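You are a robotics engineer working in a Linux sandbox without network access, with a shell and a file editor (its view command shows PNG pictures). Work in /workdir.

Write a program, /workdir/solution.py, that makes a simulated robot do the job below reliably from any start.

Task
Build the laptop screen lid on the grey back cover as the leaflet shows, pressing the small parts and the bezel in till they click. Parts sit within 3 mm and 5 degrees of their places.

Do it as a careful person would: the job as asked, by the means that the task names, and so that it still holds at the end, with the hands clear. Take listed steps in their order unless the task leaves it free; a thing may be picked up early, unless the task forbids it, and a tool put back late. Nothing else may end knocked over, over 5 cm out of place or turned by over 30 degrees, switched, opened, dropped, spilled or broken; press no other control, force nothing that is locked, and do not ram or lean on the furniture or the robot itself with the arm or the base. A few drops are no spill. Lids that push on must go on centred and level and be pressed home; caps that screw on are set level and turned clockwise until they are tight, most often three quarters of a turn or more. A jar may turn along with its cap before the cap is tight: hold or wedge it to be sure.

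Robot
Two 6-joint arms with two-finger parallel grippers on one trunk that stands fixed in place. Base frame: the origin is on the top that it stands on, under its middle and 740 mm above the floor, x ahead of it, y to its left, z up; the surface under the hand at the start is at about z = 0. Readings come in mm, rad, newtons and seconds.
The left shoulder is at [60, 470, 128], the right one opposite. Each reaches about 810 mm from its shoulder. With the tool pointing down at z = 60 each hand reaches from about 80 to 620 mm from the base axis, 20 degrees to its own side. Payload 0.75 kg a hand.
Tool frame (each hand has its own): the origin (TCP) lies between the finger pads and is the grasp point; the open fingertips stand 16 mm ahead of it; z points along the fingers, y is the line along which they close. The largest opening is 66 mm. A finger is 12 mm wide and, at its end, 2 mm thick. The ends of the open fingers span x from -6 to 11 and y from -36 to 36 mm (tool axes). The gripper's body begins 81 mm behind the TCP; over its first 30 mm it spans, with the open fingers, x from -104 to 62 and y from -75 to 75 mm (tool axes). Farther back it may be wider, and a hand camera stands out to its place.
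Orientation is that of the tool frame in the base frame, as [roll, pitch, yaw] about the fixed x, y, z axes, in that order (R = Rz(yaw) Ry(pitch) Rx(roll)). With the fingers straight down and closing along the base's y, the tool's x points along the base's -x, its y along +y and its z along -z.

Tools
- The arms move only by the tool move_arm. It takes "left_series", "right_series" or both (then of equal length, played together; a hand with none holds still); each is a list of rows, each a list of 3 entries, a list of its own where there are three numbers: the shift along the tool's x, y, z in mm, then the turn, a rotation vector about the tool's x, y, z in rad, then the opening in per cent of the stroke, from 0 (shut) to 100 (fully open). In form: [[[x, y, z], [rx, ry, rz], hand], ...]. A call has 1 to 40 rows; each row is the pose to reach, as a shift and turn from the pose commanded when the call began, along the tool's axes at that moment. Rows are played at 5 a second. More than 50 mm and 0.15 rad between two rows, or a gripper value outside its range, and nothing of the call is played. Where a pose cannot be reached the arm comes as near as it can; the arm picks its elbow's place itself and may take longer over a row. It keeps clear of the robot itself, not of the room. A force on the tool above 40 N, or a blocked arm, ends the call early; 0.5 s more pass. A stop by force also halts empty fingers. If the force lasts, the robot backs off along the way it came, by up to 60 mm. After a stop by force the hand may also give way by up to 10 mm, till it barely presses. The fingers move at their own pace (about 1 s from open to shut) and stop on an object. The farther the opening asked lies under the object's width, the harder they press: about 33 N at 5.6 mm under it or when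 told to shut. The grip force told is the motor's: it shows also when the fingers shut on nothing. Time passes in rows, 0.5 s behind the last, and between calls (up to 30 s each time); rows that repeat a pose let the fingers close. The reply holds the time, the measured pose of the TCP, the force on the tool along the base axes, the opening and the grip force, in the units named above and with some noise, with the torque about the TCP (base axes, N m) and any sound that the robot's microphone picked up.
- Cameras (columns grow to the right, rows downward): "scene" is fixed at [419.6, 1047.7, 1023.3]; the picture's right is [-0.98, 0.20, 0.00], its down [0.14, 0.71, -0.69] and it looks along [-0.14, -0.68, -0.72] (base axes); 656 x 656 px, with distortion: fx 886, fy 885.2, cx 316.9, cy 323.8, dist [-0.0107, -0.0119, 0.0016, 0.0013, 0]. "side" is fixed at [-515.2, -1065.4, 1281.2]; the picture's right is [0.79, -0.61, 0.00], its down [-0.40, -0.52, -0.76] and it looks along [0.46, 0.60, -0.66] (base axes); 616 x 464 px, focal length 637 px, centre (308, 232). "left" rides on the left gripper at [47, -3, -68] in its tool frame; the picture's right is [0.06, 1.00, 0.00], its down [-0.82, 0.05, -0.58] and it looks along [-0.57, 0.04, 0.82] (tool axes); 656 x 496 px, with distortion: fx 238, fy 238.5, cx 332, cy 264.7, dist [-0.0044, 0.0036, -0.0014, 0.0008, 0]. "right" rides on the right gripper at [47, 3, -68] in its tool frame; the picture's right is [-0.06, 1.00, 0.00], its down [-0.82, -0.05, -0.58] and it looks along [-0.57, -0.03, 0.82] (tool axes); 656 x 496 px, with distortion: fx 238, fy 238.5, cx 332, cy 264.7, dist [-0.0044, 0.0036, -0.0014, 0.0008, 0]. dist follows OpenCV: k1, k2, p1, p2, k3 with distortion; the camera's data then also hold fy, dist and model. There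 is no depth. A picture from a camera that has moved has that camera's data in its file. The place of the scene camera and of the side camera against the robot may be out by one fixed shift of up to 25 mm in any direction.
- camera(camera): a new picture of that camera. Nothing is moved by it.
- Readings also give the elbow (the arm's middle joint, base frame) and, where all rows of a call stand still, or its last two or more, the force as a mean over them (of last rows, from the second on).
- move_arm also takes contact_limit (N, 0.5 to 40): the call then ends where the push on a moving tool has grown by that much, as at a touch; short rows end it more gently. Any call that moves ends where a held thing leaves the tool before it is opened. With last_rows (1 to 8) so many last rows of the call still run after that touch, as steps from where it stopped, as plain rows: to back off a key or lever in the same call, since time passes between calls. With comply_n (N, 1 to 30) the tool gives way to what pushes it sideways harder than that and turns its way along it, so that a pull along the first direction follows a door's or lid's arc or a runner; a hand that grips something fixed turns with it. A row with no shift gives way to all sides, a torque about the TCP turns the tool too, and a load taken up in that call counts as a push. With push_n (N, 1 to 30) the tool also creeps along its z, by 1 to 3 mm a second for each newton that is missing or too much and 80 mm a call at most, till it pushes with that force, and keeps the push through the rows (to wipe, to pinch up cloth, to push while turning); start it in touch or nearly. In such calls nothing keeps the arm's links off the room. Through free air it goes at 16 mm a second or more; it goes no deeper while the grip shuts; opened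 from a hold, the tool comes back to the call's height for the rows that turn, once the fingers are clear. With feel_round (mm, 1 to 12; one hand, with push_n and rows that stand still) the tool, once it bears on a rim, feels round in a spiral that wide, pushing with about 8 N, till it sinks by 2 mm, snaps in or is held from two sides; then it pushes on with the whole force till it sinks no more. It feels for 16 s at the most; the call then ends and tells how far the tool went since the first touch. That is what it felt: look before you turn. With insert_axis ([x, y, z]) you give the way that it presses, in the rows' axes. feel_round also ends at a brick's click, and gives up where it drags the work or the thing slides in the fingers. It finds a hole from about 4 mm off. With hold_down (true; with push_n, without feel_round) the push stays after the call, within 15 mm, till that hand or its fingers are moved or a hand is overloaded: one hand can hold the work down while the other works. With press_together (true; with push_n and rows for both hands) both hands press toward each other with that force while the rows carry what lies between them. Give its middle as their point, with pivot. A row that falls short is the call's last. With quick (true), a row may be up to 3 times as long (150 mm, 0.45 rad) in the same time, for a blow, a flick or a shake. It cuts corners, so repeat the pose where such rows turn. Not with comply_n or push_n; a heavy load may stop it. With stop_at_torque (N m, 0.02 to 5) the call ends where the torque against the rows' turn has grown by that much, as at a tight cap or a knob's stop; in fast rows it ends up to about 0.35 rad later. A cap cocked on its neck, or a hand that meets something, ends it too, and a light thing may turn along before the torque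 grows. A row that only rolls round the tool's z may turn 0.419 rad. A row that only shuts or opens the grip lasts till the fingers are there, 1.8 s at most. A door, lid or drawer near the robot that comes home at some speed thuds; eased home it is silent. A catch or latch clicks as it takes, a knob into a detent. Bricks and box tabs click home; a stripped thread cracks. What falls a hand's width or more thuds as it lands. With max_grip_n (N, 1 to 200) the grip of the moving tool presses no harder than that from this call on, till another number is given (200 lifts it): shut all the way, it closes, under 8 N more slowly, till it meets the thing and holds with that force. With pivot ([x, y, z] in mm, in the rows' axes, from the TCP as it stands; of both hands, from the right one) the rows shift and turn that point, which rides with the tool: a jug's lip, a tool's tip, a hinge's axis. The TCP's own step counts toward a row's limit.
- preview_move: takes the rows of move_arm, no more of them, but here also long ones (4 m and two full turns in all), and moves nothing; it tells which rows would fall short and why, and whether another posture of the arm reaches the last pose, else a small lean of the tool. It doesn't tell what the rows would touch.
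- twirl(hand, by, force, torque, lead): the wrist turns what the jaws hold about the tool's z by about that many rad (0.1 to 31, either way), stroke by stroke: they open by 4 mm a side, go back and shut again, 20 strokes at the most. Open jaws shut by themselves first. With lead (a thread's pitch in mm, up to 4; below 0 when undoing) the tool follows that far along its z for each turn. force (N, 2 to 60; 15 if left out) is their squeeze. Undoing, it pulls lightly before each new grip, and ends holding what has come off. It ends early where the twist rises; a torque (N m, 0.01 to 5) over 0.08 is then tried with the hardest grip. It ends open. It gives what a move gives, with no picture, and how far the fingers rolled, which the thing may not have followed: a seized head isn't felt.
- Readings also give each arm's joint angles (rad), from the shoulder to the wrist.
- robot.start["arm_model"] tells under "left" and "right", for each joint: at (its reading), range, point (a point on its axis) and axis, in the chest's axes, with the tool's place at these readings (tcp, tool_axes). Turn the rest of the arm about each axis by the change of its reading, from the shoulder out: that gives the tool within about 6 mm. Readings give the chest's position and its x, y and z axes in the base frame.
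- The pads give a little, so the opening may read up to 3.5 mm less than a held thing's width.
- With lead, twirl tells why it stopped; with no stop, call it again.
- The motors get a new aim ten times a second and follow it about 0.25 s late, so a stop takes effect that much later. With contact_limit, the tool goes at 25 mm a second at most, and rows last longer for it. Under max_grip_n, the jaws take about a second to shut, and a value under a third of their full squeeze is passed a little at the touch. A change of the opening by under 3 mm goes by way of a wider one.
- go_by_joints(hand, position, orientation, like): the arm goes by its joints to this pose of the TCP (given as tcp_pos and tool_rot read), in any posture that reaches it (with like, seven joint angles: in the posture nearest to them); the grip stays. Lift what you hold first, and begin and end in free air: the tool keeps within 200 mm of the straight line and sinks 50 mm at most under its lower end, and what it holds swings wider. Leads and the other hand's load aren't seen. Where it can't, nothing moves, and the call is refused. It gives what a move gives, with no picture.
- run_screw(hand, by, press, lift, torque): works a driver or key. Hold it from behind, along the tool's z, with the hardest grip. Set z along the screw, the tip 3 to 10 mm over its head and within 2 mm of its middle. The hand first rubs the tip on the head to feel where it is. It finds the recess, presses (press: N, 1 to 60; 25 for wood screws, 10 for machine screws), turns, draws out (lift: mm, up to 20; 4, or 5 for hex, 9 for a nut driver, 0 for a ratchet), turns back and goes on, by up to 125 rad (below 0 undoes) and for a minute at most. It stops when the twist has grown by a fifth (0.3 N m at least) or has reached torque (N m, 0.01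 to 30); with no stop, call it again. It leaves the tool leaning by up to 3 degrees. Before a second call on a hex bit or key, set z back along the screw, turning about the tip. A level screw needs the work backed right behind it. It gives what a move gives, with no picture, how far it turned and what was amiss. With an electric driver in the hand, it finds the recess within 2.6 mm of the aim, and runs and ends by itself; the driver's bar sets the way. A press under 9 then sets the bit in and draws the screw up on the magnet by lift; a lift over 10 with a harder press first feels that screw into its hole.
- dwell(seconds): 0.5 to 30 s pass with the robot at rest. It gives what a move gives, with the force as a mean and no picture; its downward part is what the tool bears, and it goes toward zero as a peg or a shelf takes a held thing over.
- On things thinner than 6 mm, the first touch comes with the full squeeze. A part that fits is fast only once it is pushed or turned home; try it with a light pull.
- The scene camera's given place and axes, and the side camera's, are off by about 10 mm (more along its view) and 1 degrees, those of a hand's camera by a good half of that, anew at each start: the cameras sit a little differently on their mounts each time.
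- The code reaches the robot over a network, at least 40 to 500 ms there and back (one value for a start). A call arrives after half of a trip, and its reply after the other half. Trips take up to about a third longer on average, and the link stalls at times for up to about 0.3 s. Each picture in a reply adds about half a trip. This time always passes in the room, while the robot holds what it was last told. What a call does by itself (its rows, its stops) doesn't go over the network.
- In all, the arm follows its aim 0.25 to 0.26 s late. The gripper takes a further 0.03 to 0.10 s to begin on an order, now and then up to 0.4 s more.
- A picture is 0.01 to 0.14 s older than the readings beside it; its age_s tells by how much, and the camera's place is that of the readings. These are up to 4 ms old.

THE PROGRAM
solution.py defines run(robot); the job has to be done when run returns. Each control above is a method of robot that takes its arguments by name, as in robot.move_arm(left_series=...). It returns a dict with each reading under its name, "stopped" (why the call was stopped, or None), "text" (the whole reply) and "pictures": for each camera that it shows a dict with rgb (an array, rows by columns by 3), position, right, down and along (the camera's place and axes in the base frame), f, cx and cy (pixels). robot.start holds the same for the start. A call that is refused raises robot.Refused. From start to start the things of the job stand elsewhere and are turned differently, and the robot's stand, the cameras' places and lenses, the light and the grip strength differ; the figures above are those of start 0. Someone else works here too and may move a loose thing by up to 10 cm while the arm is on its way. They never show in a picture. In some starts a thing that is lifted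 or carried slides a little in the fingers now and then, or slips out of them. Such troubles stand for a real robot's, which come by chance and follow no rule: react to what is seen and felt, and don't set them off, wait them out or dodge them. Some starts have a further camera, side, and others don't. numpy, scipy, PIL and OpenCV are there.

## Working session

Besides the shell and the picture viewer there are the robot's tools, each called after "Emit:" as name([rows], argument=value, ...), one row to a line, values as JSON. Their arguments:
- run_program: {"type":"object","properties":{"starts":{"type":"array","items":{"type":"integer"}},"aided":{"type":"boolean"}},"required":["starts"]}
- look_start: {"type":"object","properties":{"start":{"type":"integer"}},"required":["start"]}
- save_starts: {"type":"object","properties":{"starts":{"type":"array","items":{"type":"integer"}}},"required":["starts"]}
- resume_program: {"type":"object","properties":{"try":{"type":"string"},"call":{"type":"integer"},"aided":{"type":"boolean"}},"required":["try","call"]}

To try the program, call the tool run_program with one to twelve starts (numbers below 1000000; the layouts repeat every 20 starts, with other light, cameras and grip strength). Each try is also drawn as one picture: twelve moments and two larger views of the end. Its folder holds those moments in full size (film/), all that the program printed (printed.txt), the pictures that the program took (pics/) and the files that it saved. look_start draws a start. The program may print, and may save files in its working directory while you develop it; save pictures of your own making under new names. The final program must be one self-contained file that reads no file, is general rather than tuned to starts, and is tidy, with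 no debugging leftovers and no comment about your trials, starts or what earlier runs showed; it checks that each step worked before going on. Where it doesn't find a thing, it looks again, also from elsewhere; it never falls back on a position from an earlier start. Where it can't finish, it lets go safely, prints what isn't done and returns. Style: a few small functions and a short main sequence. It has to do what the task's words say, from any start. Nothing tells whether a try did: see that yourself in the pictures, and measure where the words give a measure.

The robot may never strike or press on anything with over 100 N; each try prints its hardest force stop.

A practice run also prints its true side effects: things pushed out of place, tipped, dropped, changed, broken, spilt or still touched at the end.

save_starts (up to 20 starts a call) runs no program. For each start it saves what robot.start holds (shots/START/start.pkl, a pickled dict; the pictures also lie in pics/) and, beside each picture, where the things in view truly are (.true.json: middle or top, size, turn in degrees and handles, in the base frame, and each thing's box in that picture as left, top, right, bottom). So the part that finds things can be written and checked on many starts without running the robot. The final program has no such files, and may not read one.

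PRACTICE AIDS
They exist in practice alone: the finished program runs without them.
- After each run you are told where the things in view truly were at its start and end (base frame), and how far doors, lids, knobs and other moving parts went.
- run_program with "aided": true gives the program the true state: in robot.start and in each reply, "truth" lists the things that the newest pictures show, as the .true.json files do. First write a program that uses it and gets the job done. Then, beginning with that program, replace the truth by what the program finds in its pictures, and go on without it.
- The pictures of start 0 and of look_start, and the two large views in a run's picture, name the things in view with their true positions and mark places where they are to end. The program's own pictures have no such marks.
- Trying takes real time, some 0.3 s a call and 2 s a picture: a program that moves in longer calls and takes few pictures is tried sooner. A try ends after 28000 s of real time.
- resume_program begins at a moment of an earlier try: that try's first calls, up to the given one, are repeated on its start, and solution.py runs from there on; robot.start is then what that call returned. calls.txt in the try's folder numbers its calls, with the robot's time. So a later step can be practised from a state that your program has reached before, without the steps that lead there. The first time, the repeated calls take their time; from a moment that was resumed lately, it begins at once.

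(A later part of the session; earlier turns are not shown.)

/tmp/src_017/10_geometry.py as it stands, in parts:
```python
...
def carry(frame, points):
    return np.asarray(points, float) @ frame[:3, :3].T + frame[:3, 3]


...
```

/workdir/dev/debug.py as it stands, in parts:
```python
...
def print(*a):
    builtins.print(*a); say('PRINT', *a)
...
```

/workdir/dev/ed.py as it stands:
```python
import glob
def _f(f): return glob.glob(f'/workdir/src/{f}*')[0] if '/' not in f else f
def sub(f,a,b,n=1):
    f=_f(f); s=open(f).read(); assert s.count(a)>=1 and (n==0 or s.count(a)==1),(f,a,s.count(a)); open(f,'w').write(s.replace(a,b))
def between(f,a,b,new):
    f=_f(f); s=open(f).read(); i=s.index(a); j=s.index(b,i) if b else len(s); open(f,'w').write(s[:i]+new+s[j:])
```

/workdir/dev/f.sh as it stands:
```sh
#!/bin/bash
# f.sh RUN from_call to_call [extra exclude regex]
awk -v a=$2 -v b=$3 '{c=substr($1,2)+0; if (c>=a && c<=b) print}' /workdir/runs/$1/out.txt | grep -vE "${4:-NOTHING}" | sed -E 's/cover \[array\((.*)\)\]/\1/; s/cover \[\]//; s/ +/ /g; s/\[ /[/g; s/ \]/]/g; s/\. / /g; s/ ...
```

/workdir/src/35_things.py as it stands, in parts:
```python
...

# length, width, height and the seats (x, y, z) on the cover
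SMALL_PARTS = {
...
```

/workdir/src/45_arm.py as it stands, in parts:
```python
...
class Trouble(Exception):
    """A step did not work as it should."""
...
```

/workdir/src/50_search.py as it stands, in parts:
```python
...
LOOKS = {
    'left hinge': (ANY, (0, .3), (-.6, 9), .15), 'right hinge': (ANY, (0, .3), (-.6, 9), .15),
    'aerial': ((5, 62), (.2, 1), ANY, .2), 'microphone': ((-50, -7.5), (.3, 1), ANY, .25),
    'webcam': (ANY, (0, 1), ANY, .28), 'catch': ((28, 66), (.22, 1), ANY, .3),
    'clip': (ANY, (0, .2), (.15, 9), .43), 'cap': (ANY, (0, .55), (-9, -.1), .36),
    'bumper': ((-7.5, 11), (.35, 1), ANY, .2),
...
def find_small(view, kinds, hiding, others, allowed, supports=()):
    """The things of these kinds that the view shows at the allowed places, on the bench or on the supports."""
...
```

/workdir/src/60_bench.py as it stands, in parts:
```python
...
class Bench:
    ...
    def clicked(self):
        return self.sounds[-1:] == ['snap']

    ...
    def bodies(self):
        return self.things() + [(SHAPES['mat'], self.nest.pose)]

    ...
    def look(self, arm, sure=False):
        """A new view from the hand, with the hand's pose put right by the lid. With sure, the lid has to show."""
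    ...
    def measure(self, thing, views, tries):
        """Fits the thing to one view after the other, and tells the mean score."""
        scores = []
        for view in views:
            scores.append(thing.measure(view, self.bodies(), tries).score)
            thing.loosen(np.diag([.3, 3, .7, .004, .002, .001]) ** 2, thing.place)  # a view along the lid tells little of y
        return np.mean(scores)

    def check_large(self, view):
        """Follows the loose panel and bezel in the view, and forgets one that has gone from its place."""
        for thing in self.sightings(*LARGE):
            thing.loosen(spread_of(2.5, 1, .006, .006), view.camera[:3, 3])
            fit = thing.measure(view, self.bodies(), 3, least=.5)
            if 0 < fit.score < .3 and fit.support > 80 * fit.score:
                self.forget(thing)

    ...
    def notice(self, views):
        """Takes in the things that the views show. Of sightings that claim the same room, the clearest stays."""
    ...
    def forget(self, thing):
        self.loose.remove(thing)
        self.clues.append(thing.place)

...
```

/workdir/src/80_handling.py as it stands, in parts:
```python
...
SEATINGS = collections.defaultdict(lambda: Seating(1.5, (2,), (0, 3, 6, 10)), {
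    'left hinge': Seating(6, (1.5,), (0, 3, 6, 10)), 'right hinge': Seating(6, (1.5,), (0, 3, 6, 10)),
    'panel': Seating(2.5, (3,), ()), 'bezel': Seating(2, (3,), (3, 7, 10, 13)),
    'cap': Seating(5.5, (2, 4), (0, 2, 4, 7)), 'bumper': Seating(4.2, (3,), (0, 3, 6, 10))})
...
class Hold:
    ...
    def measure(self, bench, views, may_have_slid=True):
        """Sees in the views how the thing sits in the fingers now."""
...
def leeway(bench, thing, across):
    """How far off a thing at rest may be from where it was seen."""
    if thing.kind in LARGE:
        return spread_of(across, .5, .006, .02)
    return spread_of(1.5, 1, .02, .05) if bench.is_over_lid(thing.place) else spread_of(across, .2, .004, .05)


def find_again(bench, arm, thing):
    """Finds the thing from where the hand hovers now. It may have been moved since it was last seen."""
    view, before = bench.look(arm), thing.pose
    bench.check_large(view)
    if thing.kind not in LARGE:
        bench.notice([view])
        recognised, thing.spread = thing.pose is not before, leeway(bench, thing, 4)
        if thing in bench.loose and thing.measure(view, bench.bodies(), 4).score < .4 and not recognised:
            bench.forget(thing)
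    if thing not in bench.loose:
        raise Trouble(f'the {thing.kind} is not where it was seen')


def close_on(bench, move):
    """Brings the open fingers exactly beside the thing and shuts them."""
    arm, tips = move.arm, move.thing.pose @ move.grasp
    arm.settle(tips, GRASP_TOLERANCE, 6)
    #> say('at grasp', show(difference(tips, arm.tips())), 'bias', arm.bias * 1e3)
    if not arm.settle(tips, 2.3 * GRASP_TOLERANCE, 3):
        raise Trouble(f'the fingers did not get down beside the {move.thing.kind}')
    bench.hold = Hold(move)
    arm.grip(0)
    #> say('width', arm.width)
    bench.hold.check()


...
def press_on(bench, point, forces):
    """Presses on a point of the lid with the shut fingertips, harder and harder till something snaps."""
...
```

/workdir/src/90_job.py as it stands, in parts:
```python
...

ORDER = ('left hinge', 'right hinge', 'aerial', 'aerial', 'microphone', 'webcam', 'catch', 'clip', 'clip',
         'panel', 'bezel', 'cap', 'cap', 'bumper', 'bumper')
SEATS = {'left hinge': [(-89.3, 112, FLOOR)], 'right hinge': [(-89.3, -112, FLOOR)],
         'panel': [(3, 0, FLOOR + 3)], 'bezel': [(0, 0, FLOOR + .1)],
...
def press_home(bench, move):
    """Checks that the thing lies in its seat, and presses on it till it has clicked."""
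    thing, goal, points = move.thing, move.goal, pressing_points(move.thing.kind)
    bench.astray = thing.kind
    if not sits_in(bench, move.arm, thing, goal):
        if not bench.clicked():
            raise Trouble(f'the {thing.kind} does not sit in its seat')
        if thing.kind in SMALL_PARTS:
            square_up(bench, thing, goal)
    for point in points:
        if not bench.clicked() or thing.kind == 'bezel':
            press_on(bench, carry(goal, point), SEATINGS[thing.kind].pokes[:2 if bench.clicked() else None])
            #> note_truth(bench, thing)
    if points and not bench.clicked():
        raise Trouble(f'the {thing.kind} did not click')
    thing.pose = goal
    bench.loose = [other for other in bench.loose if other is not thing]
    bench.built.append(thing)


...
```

```bash
cd /workdir && python3 - <<'E'
import sys; sys.path.insert(0,'dev')
from ed import *
sub('50',"(-.6, 9), .15)","(-.6, 9), .2)",0)
sub('60',"fit = thing.measure(view, self.bodies(), 3, least=.5)","fit = thing.measure(view, self.bodies(), 3, least=.62)")
sub('60',"""        for view in views:
            fresh += find_small(view, LOOKS, hiding""","""        kinds = [kind for kind in LOOKS if kind not in ORDER or kind in ORDER[len(self.built):]]
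        for view in views:
            fresh += find_small(view, kinds, hiding""")
between('80','def find_again','def close_on','''def find_again(bench, arm, thing):
    """Finds the thing from where the hand hovers now. It may have been moved since it was last seen."""
    view, before = bench.look(arm), thing.pose
    bench.check_large(view)
    bench.notice([view])
    recognised, thing.spread = thing.pose is not before, leeway(bench, thing, 4)
    if thing in bench.loose and thing.measure(view, bench.bodies(), 4).score < .5 and not recognised:
        bench.forget(thing)
    if thing not in bench.loose:
        raise Trouble(f'the {thing.kind} is not where it was seen')


''')
between('90','ORDER = ','SEATS = ','')
sub('35',"# length, width, height and the seats","""ORDER = ('left hinge', 'right hinge', 'aerial', 'aerial', 'microphone', 'webcam', 'catch', 'clip', 'clip',
         'panel', 'bezel', 'cap', 'cap', 'bumper', 'bumper')
# length, width, height and the seats""")
sub('90',"""        if not bench.clicked() or thing.kind == 'bezel':
            press_on(bench, carry(goal, point), SEATINGS[thing.kind].pokes[:2 if bench.clicked() else None])
""","""        if not bench.clicked():
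            press_on(bench, carry(goal, point), SEATINGS[thing.kind].pokes)
""")
E
python3 - <<'E'
import glob,re,collections,numpy as np
W=collections.defaultdict(list);H=collections.defaultdict(list);S=collections.defaultdict(list)
for d in sorted(glob.glob('/workdir/runs/018_*')):
    k=None;first=False
    for l in open(d+'/out.txt'):
        m=re.search(r'== move (.*?) (left|right) [\d.]+ grasp',l)
        if m: k=m[1];first=True
        m=re.search(r'  see (.*?) \d+ ([\d.]+)/',l)
        if m and first and m[1]==k: H[k].append(float(m[2]));first=False
        m=re.search(r'\] width ([\d.]+)',l)
        if m: W[k].append(float(m[1]))
        m=re.search(r'SITS (.*?) \[([\d.]+)',l)
        if m: S[m[1]].append(float(m[2]))
for k in W: print(k,'w',sorted(set(W[k]))[:12],'hover',sorted(H[k])[:3],'sits',sorted(S[k])[:3])
E
grep -h SLID runs/018_*/out.txt | cut -c1-100; grep -h "END" runs/018_*/out.txt | head -3; dev/f.sh 018_start15 130 260 "loose|fix|travel|large|see|miss|at grasp" | cut -c1-150 | head -24
```

```text
panel w [0.9, 1.0, 1.1, 1.2, 1.4] hover [0.21, 0.43, 0.59] sits [0.79, 0.83, 0.85]
left hinge w [24.8, 24.9, 25.0, 25.1] hover [0.69, 0.73, 0.75] sits [0.71, 0.86, 0.86]
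right hinge w [24.8, 24.9, 25.0, 25.1] hover [0.71, 0.73, 0.77] sits [0.84, 0.85, 0.85]
aerial w [7.8, 7.9, 8.0, 8.1] hover [0.01, 0.59, 0.6] sits [0.6, 0.6, 0.63]
microphone w [7.8, 7.9, 8.0, 8.1] hover [0.82, 0.83, 0.83] sits [0.81, 0.83, 0.84]
webcam w [7.6, 7.8, 7.9, 8.0, 8.1] hover [0.53, 0.57, 0.58] sits [0.32, 0.33, 0.34]
catch w [7.8, 7.9, 8.0, 8.1] hover [0.76, 0.77, 0.8] sits [0.7, 0.72, 0.75]
clip w [10.8, 10.9, 11.0, 11.1, 11.2, 11.3] hover [0.6, 0.7, 0.7] sits [0.76, 0.77, 0.77]
bezel w [31.5, 31.6, 31.7] hover [0.54, 0.56, 0.63] sits [0.54, 0.55, 0.56]
cap w [29.1, 29.2, 29.3, 29.4] hover [0.78, 0.79, 0.8] sits [0.46, 0.56, 0.64]
bumper w [0.0, 5.7, 5.8, 6.0, 6.1, 6.2, 14.9] hover [0.05, 0.51, 0.57] sits [0.65, 0.77, 0.78]
[545 1029s] END ['snap', 'pop', 'snap'] real 2135 cpu 139
[555 1043s] END ['snap'] real 2084 cpu 140
[572 1066s] END ['snap'] real 2244 cpu 149
[133] width 1.0
[135] TRUE panel [-116 342 34 0 0 -35] tilt 2 [34.0, 63.0] est-true [1.3 0.2 3.6] 
[138] press 0 [-4.7 0.4 -2 -0.1 1.7 0.2] [-3.2, 0.5, 6.1] 1.0
[139] press 2 [-4.6 0.4 -2.1 -0.1 1.8 0.2] [-2.0, 0.5, 7.5] 1.0
[149] == move bezel right 1.6 grasp [-86 0 6 0 0 -90] from [388.6 -462.2 8.9 -0.3 -1.5 90.3] to [352.5 -553.6 8 0 0 61.1]
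[159] width 31.5
[160] TEXT stopped in row 9 (right hand): the held thing left the tool; the commanded pose is now the measured one
[160] PRINT the right arm was stopped: stopped in row 9 (right hand): the held thing left the tool; the commanded pose is now the measured one
[205] == move bezel right 2.5 grasp [-86 -0.5 6.7 0 10 90] from [389.2 -462.2 9.5 -0.2 -1.3 90] to [457.5 -506.9 8 0 0 121.1]
[211] width 31.5
[213] TRUE bezel [15 -379 34 0 0 89] tilt 2 [34.0, 49.0] est-true [-3.4 -0.9 2.8] 
[216] press 0 [-2 1.5 0.9 0.3 1.1 0.2] [-2.4, 1.4, 2.7] 31.5
[217] press 2 [-2.6 1.8 -1.6 0.6 1.3 0.2] [0.1, -0.3, 3.5] 31.5
[227] == move bezel right 4.8 grasp [-86 0.5 6.7 0 -10 90] from [457.6 -502.2 8.2 1.2 -3.5 120.9] to [340.9 -460.2 8 0 0 -178.9]
[234] width 31.5
[236] TRUE bezel [84 -421 26 0 0 120] tilt 4 [26.0, 53.0] est-true [-0.1 -0.9 9] 
[239] press 0 [-3.3 0.2 0.8 0 1.4 -0.1] [-1.9, 0.7, 0.7] 31.5
[240] press 2 [-4.5 0.3 -2.3 0 1.9 -0.1] [-1.8, 0.3, 0.2] 31.5
```

```bash
cd /workdir && cat dev/build.sh && wc -l src/*.py && ls runs | tail -15
```

```text
#!/bin/bash
# build.sh            -> final solution.py (debug lines '#> ' stripped)
# build.sh dev [more] -> debug lines on, dev/debug.py and more files appended
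cd /workdir; python3 - "$@" <<'PY'
import sys,glob,re
dev=sys.argv[1:2]==['dev']
parts=[open(f).read().strip('\n') for f in sorted(glob.glob('src/*.py'))+(['dev/debug.py']+sys.argv[2:])*dev]
s='\n\n\n'.join(parts)+'\n'
s=s.replace('#> ','') if dev else re.sub(r'(?m)^ *#> .*\n','',s)
compile(s,'solution.py','exec');open('solution.py','w').write(s);print(s.count('\n'),'lines')
PY
   15 src/00_head.py
   70 src/10_geometry.py
   45 src/25_view.py
  210 src/30_fit.py
   97 src/35_things.py
  105 src/40_kinematics.py
   49 src/42_room.py
  192 src/45_arm.py
  155 src/50_search.py
  176 src/60_bench.py
  114 src/65_survey.py
   95 src/70_plan.py
  272 src/80_handling.py
  191 src/90_job.py
 1786 total
017_start5
017_start7
017_start9
018_start0
018_start1
018_start14
018_start15
018_start16
018_start17
018_start18
018_start2
018_start4
018_start5
018_start6
018_start8
```

```bash
cd /workdir && cat src/00_head.py src/10_geometry.py src/25_view.py src/30_fit.py
```

```text
"""Builds the laptop screen lid on the grey back cover, in the order of the leaflet.

Everything is measured with the hand cameras, by laying box models of the things on the edges in the
pictures. Lengths are in mm, angles in rad and poses are 4 x 4 matrices. Each thing has its own frame
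with z = 0 at its underside, turned as it lies in the finished lid: x away from the robot, y to the left.
"""
import collections
import functools
import itertools
import re

import cv2
import numpy as np
from scipy.spatial.distance import cdist
from scipy.spatial.transform import Rotation
# ---------------------------------------------------------------- geometry

inv = np.linalg.inv
norm = np.linalg.norm
rad = np.radians
UP = np.array([0., 0., 1.])


def rot(vector):
    return cv2.Rodrigues(np.array(vector, float))[0]


def rot_vector(matrix):
    return Rotation.from_matrix(matrix[:3, :3]).as_rotvec()


def rot_x(angle):
    return rot([angle, 0, 0])


def rot_y(angle):
    return rot([0, angle, 0])


def rot_z(angle):
    return rot([0, 0, angle])


def pose(place=(0, 0, 0), turn=None):
    result = np.eye(4)
    result[:3, 3] = place
    if turn is not None:
        result[:3, :3] = turn
    return result


def flat(x, y, z, yaw=0.):
    return pose((x, y, z), rot_z(yaw))


def carry(frame, points):
    return np.asarray(points, float) @ frame[:3, :3].T + frame[:3, 3]


def nudge(step, pivot):
    """The motion that turns by step[3:] about the pivot and shifts by step[:3]."""
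    turn = rot(step[3:])
    return pose(pivot + step[:3] - turn @ pivot, turn)


def difference(goal, now):
    """The step that nudges the pose now, about its own origin, to the goal."""
    return np.r_[goal[:3, 3] - now[:3, 3], rot_vector(goal[:3, :3] @ now[:3, :3].T)]


def yaw_of(frame):
    return np.arctan2(frame[1, 0] - frame[0, 1], frame[0, 0] + frame[1, 1])


def tilt_of(frame):
    return np.arccos(np.clip(frame[2, 2], -1, 1))


def wrap(angle, period=2 * np.pi):
    return (angle + period / 2) % period - period / 2


def spread_of(across, up, tilt, yaw):
    """The covariance of a pose that may be off by so much."""
    return np.diag(np.square([across, across, up, tilt, tilt, yaw]))
# ---------------------------------------------------------------- pictures

class View:
    """A picture, the pose of its camera and a mask of the pixels that the fingers leave free."""

    def __init__(self, picture, camera):
        self.rgb, self.camera = picture['rgb'], camera
        self.focal = np.array([picture['f'], picture.get('fy', picture['f'])], float)
        self.centre = np.array([picture['cx'], picture['cy']], float)
        self.distortion = np.array(picture.get('dist', np.zeros(5)), float)
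        self.smooth = cv2.GaussianBlur(self.rgb.astype('f4'), (0, 0), .7)
        self.grain = 1.2 * np.median(norm(self.smooth[::5, 2::4] - self.smooth[::5, :-2:4], axis=2))
        self.free = np.zeros(self.rgb.shape[:2], 'u1')
        self.free[3:-3, 3:-3] = 1

    def project(self, points):
        seen = (points - self.camera[:3, 3]) @ self.camera[:3, :3]
        x, y = (np.clip(seen[..., axis] / np.maximum(seen[..., 2], 1e-3), -4, 4) for axis in (0, 1))
        k1, k2, p1, p2, k3 = self.distortion
        r = np.minimum(x * x + y * y, 4)
        bulge = 1 + r * (k1 + r * (k2 + r * k3)) + 2 * (p1 * y + p2 * x)
        return np.stack([x * bulge + p2 * r, y * bulge + p1 * r], -1) * self.focal + self.centre

    def rays(self, pixels):
        if not len(pixels):
            return np.zeros((0, 3))
        plain = cv2.undistortPoints(((pixels - self.centre) / self.focal)[:, None], np.eye(3), self.distortion)
        return np.c_[plain[:, 0], np.ones(len(plain))] @ self.camera[:3, :3].T

    def shows(self, points):
        pixels = np.clip(self.project(points).round().astype(int), 0, np.array(self.free.shape[::-1]) - 1)
        return self.free[pixels[..., 1], pixels[..., 0]] > 0

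    def edge_normals(self, points, along):
        """Where edge points show, the direction across the edge there and the pixels to the next point."""
        pixels = self.project(points)
        tangents = self.project(points + along) - pixels
        lengths = norm(tangents, axis=1) + 1e-9
        return pixels, np.c_[tangents[:, 1], -tangents[:, 0]] / lengths[:, None], lengths

    def edge_slopes(self, points, normals):
        """How many pixels each point moves across its edge for a mm along the three axes."""
        seen = (points - self.camera[:3, 3]) @ self.camera[:3, :3]
        slopes = np.c_[normals, -(normals * seen[:, :2]).sum(1) / seen[:, 2]] * (self.focal[0] / seen[:, 2:])
        return slopes @ self.camera[:3, :3].T
# ---------------------------------------------------------------- fitting box models to pictures

class Shape:
    """A rigid thing made of boxes (x0, x1, y0, y1, z0, z1, colour), with points along their edges.

    The boxes in rounded stand for round parts: they hide things but have no edges. The rings
    (x, y, z, radius) are round holes in top faces.
    """

    def __init__(self, boxes, spacing=1., rounded=(), rings=()):
        every = list(boxes) + list(rounded)
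        self.low = np.array([[min(b[0:2]), min(b[2:4]), min(b[4:6])] for b in every], 'f4')
        self.high = np.array([[max(b[0:2]), max(b[2:4]), max(b[4:6])] for b in every], 'f4')
        self.colours = np.array([b[6] for b in every], float)
        self.size = (self.high.max(0) - self.low.min(0)).astype(float)
        edges = []
        for low, high in zip(self.low[:len(boxes)], self.high):
            for side in itertools.product((-1, 0, 1), repeat=3):
                if side.count(0) == 1:
                    along = np.array(side) == 0
                    count = int(((high - low) @ along - 1) / spacing)
                    middle = (low + high + (high - low) * side) / 2
                    edges.append([(middle + (k - (count - 1) / 2) * spacing * along, along * spacing, side)
                                  for k in range(count)])
        for (*centre, radius), quarter in itertools.product(rings, range(4)):
            turns = [rot_z(np.pi / 2 * (quarter + k / 3)) for k in range(3)]
            edges.append([(centre + turn[:, 0] * radius, turn[:, 1] * radius / 2, UP) for turn in turns])
        self.points, self.along, self.sides = np.array(sum(edges, []), float).transpose(1, 0, 2)
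        self.edge_numbers = np.repeat(np.arange(len(edges)), [len(edge) for edge in edges])

    def cast(self, eye, rays):
        """For rays in the shape's frame: the distance to the first box, its index and its face's axis."""
        scale = 1 / np.where(abs(rays) < 1e-9, 1e-9, rays).astype('f4')
        enter, leave = [], []
        for axis in range(3):
            a = np.outer(scale[:, axis], self.low[:, axis] - np.float32(eye[axis]))
            b = np.outer(scale[:, axis], self.high[:, axis] - np.float32(eye[axis]))
            enter.append(np.minimum(a, b))
            leave.append(np.maximum(a, b))
        near = np.maximum.reduce(enter)
        near[(near > np.minimum.reduce(leave)) | (near < 0)] = np.inf
        every, box = np.arange(len(rays)), near.argmin(1)
        return near[every, box], box, np.argmax([e[every, box] for e in enter], 0)

    def distances(self, points, axes=3):
        """How far the points are from the shape; with two axes, as seen from above."""
        points = points[:, None, :axes]
        beyond = np.maximum(np.maximum(self.low[:, :axes] - points, points - self.high[:, :axes]), 0)
        return np.sqrt((beyond * beyond).sum(2).min(1))


def trace(bodies, eye, rays):
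    """What each ray meets among the (shape, pose) bodies: distance, colour (-1: nothing), face axis."""
    distance, colour, face = np.full(len(rays), np.inf), np.full((len(rays), 3), -1.), np.full(len(rays), 2)
    for shape, frame in bodies:
        far, box, axis = shape.cast(carry(inv(frame), eye), rays @ frame[:3, :3])
        nearer = far < distance
        distance[nearer], colour[nearer], face[nearer] = far[nearer], shape.colours[box[nearer]], axis[nearer]
    return distance, colour, face


Edges = collections.namedtuple('Edges', 'points along colour_steps weights numbers')


def visible_edges(view, bodies, others=()):
    """The edge points of the bodies that should show in the view, among the other bodies."""
    eye = view.camera[:3, 3]
    parts = []
    for index, (shape, frame) in enumerate(bodies):
        facing = ((carry(inv(frame), eye) - shape.points) * shape.sides > 0).any(1)
        parts.append((carry(frame, shape.points[facing]), shape.along[facing] @ frame[:3, :3].T,
                      shape.edge_numbers[facing] * len(bodies) + index, abs(shape.sides[facing]).sum(1) == 1))
    points, along, numbers, ring = map(np.concatenate, zip(*parts))
    scene = list(bodies) + list(others)
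    keep = view.shows(points)
    keep[keep] = trace(scene, eye, points[keep] - eye)[0] > .997
    points, along, numbers, ring = points[keep], along[keep], numbers[keep], ring[keep]
    pixels, normals, lengths = view.edge_normals(points, along)
    _, before, face_before = trace(scene, eye, view.rays(pixels - 1.2 * normals))
    _, after, face_after = trace(scene, eye, view.rays(pixels + 1.2 * normals))
    unlike = (before != after).any(1) | ring
    step = after * np.where(face_after == 2, 1, .7)[:, None] - before * np.where(face_before == 2, 1, .7)[:, None]
    step[~unlike | (before[:, 0] < 0) | (after[:, 0] < 0) | (norm(step, axis=1) < 40)] = 0
    weights = np.minimum(lengths / 3, 1) * np.where(unlike, 1, .4)
    keep = unlike | (face_before != face_after)
    return Edges(points[keep], along[keep], step[keep], weights[keep], numbers[keep])


def edge_candidates(view, pixels, normals, steps, reach):
    """The strongest edges across each point, within reach pixels: their offsets and strengths (0 to 1)."""
    offsets = np.arange(-reach - 1.5, reach + 1.6, .5)
    where = (pixels[:, None] + offsets[None, :, None] * normals[:, None]).astype('f4')
    profile = cv2.remap(view.smooth, where, None, cv2.INTER_LINEAR)
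    free = cv2.remap(view.free, where, None, cv2.INTER_NEAREST)
    change = profile[:, 4:] - profile[:, :-4]
    size = norm(change, axis=2)
    agrees = np.einsum('nsc,nc->ns', change, steps) >= .2 * size * norm(steps, axis=1)[:, None]
    a, b, c = size[:, :-2], size[:, 1:-1], size[:, 2:]
    contrast = np.maximum(b - view.grain, 0) / (profile[:, 3:-3].mean(2) + 25)
    strength = contrast ** 2 / (contrast ** 2 + .01) * ((b > a) & (b >= c) & agrees[:, 1:-1]) * free[:, 3:-3]
    exact = offsets[3:-3] + np.clip(.25 * (a - c) / np.minimum(a - 2 * b + c, -1e-6), -.5, .5)
    best = np.argsort(-strength, 1)[:, :5]
    return np.take_along_axis(exact, best, 1), np.take_along_axis(strength, best, 1)


Fit = collections.namedtuple('Fit', 'motion score support spread')


def fit_edges(view, edges_after, pivot, spread, reaches, step):
    """The motion, from step on, that lays a model's edges, as edges_after(motion) gives them, on the picture's.

    A spread is the covariance of a motion (3 shifts, 3 turns about the pivot). The score is the share
    of the edge points that were found, the support their number.
    """
    prior = inv(spread)
    for reach in reaches:
        motion = nudge(step, pivot)
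        edges = edges_after(motion)
        if len(edges.points) < 6:
            return Fit(np.eye(4), 0., 0., spread)
        pixels, normals, _ = view.edge_normals(edges.points, edges.along)
        offsets, strengths = edge_candidates(view, pixels, normals, edges.colour_steps, reach)
        at_rest = carry(inv(motion), edges.points)
        for blur in np.geomspace(reach / 2, max(reach / 7, .55), 8):
            points = carry(nudge(step, pivot), at_rest)
            misses = offsets - ((view.project(points) - pixels) * normals).sum(1)[:, None]
            likely = strengths * np.exp(-.5 * (misses / blur) ** 2)
            total = likely.sum(1) + 1e-12
            trust = edges.weights * total / (total + .1)
            # The points of one edge share its error, so a long edge counts for little more than a short one.
            trust /= (1 + np.bincount(edges.numbers, trust)[edges.numbers] / (10 * blur ** 2)) * (blur ** 2 + .5)
            slopes = view.edge_slopes(points, normals)
            jacobian = np.c_[slopes, np.cross(points - pivot - step[:3], slopes)]
            information = jacobian.T @ (jacobian * trust[:, None]) + prior
            pull = jacobian.T @ (trust * (likely * misses).sum(1) / total) - prior @ step
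            change = np.linalg.solve(information, pull)
            step = np.r_[step[:3] + change[:3], rot_vector(rot(change[3:]) @ rot(step[3:]))]
    support = edges.weights @ (strengths * np.exp(-.5 * (misses / .8) ** 2)).max(1)
    return Fit(nudge(step, pivot), support / edges.weights.sum(), support, inv(information))


def best_fit(view, edges_after, pivot, spread, tries=1, reaches=(12, 6, 3)):
    """The best of several fits: the first half start anywhere in the spread, the others near the best so far."""
    def step_of(fit):
        return difference(fit.motion @ pose(pivot), pose(pivot))

    def merit(fit):
        return fit.score - .004 * step_of(fit) @ inv(spread) @ step_of(fit)

    dice = np.random.default_rng(0)
    best = fit_edges(view, edges_after, pivot, spread, reaches, np.zeros(6))
    for number in range(1, tries):
        step = np.linalg.cholesky(spread) @ dice.normal(size=6)
        fit = fit_edges(view, edges_after, pivot, spread, reaches, step / 2 + step_of(best) if number > tries / 2 else step)
        if merit(fit) > merit(best) + .01 and fit.support > best.support * .7:
            best = fit
    return best


def fit_bodies(view, bodies, others, pivot, spread, tries=1, reaches=(12, 6, 3)):
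    """The common motion of the (shape, pose) bodies that lays them on the picture."""
    def edges_after(motion):
        return visible_edges(view, [(shape, motion @ frame) for shape, frame in bodies], others)
    return best_fit(view, edges_after, pivot, spread, tries, reaches)


class Thing:
    """A thing's pose, the covariance of that pose and how clearly it was recognised. It serves as a body."""

    def __init__(self, kind, frame, spread=spread_of(3, 1, .01, .05), clarity=1.):
        self.kind, self.shape, self.pose, self.spread, self.clarity = kind, SHAPES[kind], frame, spread, clarity

    def __iter__(self):
        return iter((self.shape, self.pose))

    @property
    def place(self):
        return self.pose[:3, 3]

    def points(self, count=40):
        return carry(self.pose, self.shape.points[::max(len(self.shape.points) // count, 1)])

    def footprint(self):
        """Points all over the ground that it covers."""
        grid = np.mgrid[-160:160:8, -160:160:8, 0:1].reshape(3, -1).T
        return carry(self.pose, grid[self.shape.distances(grid, 2) < 4])

    def gaps(self, points):
        """How far the points lie from it, as seen from above."""
        return self.shape.distances(carry(inv(self.pose), points), 2)

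    def spans(self, points, margin):
        """Whether the points lie within its outer bounds, as seen from above."""
        points = carry(inv(self.pose), points)
        return ((points > self.shape.low.min(0) - margin) & (points < self.shape.high.max(0) + margin))[:, :2].all(1)

    def loosen(self, spread, pivot):
        """Allows for a further motion about the pivot with that covariance."""
        effect = np.eye(6)
        effect[:3, 3:] = np.cross(np.eye(3), pivot - self.place)
        self.spread = self.spread + effect @ spread @ effect.T

    def measure(self, view, others, tries=2, reaches=(12, 6, 3), least=.4):
        """Fits it to the view, and takes the new pose if the fit scores at least that much."""
        fit = fit_bodies(view, [self], [body for body in others if body is not self], self.place, self.spread, tries, reaches)
        #> before = self.pose
        if fit.score >= least:
            self.pose, self.spread = fit.motion @ self.pose, fit.spread
        #> if least: note_measure(self, view, fit, before)
        return fit
```

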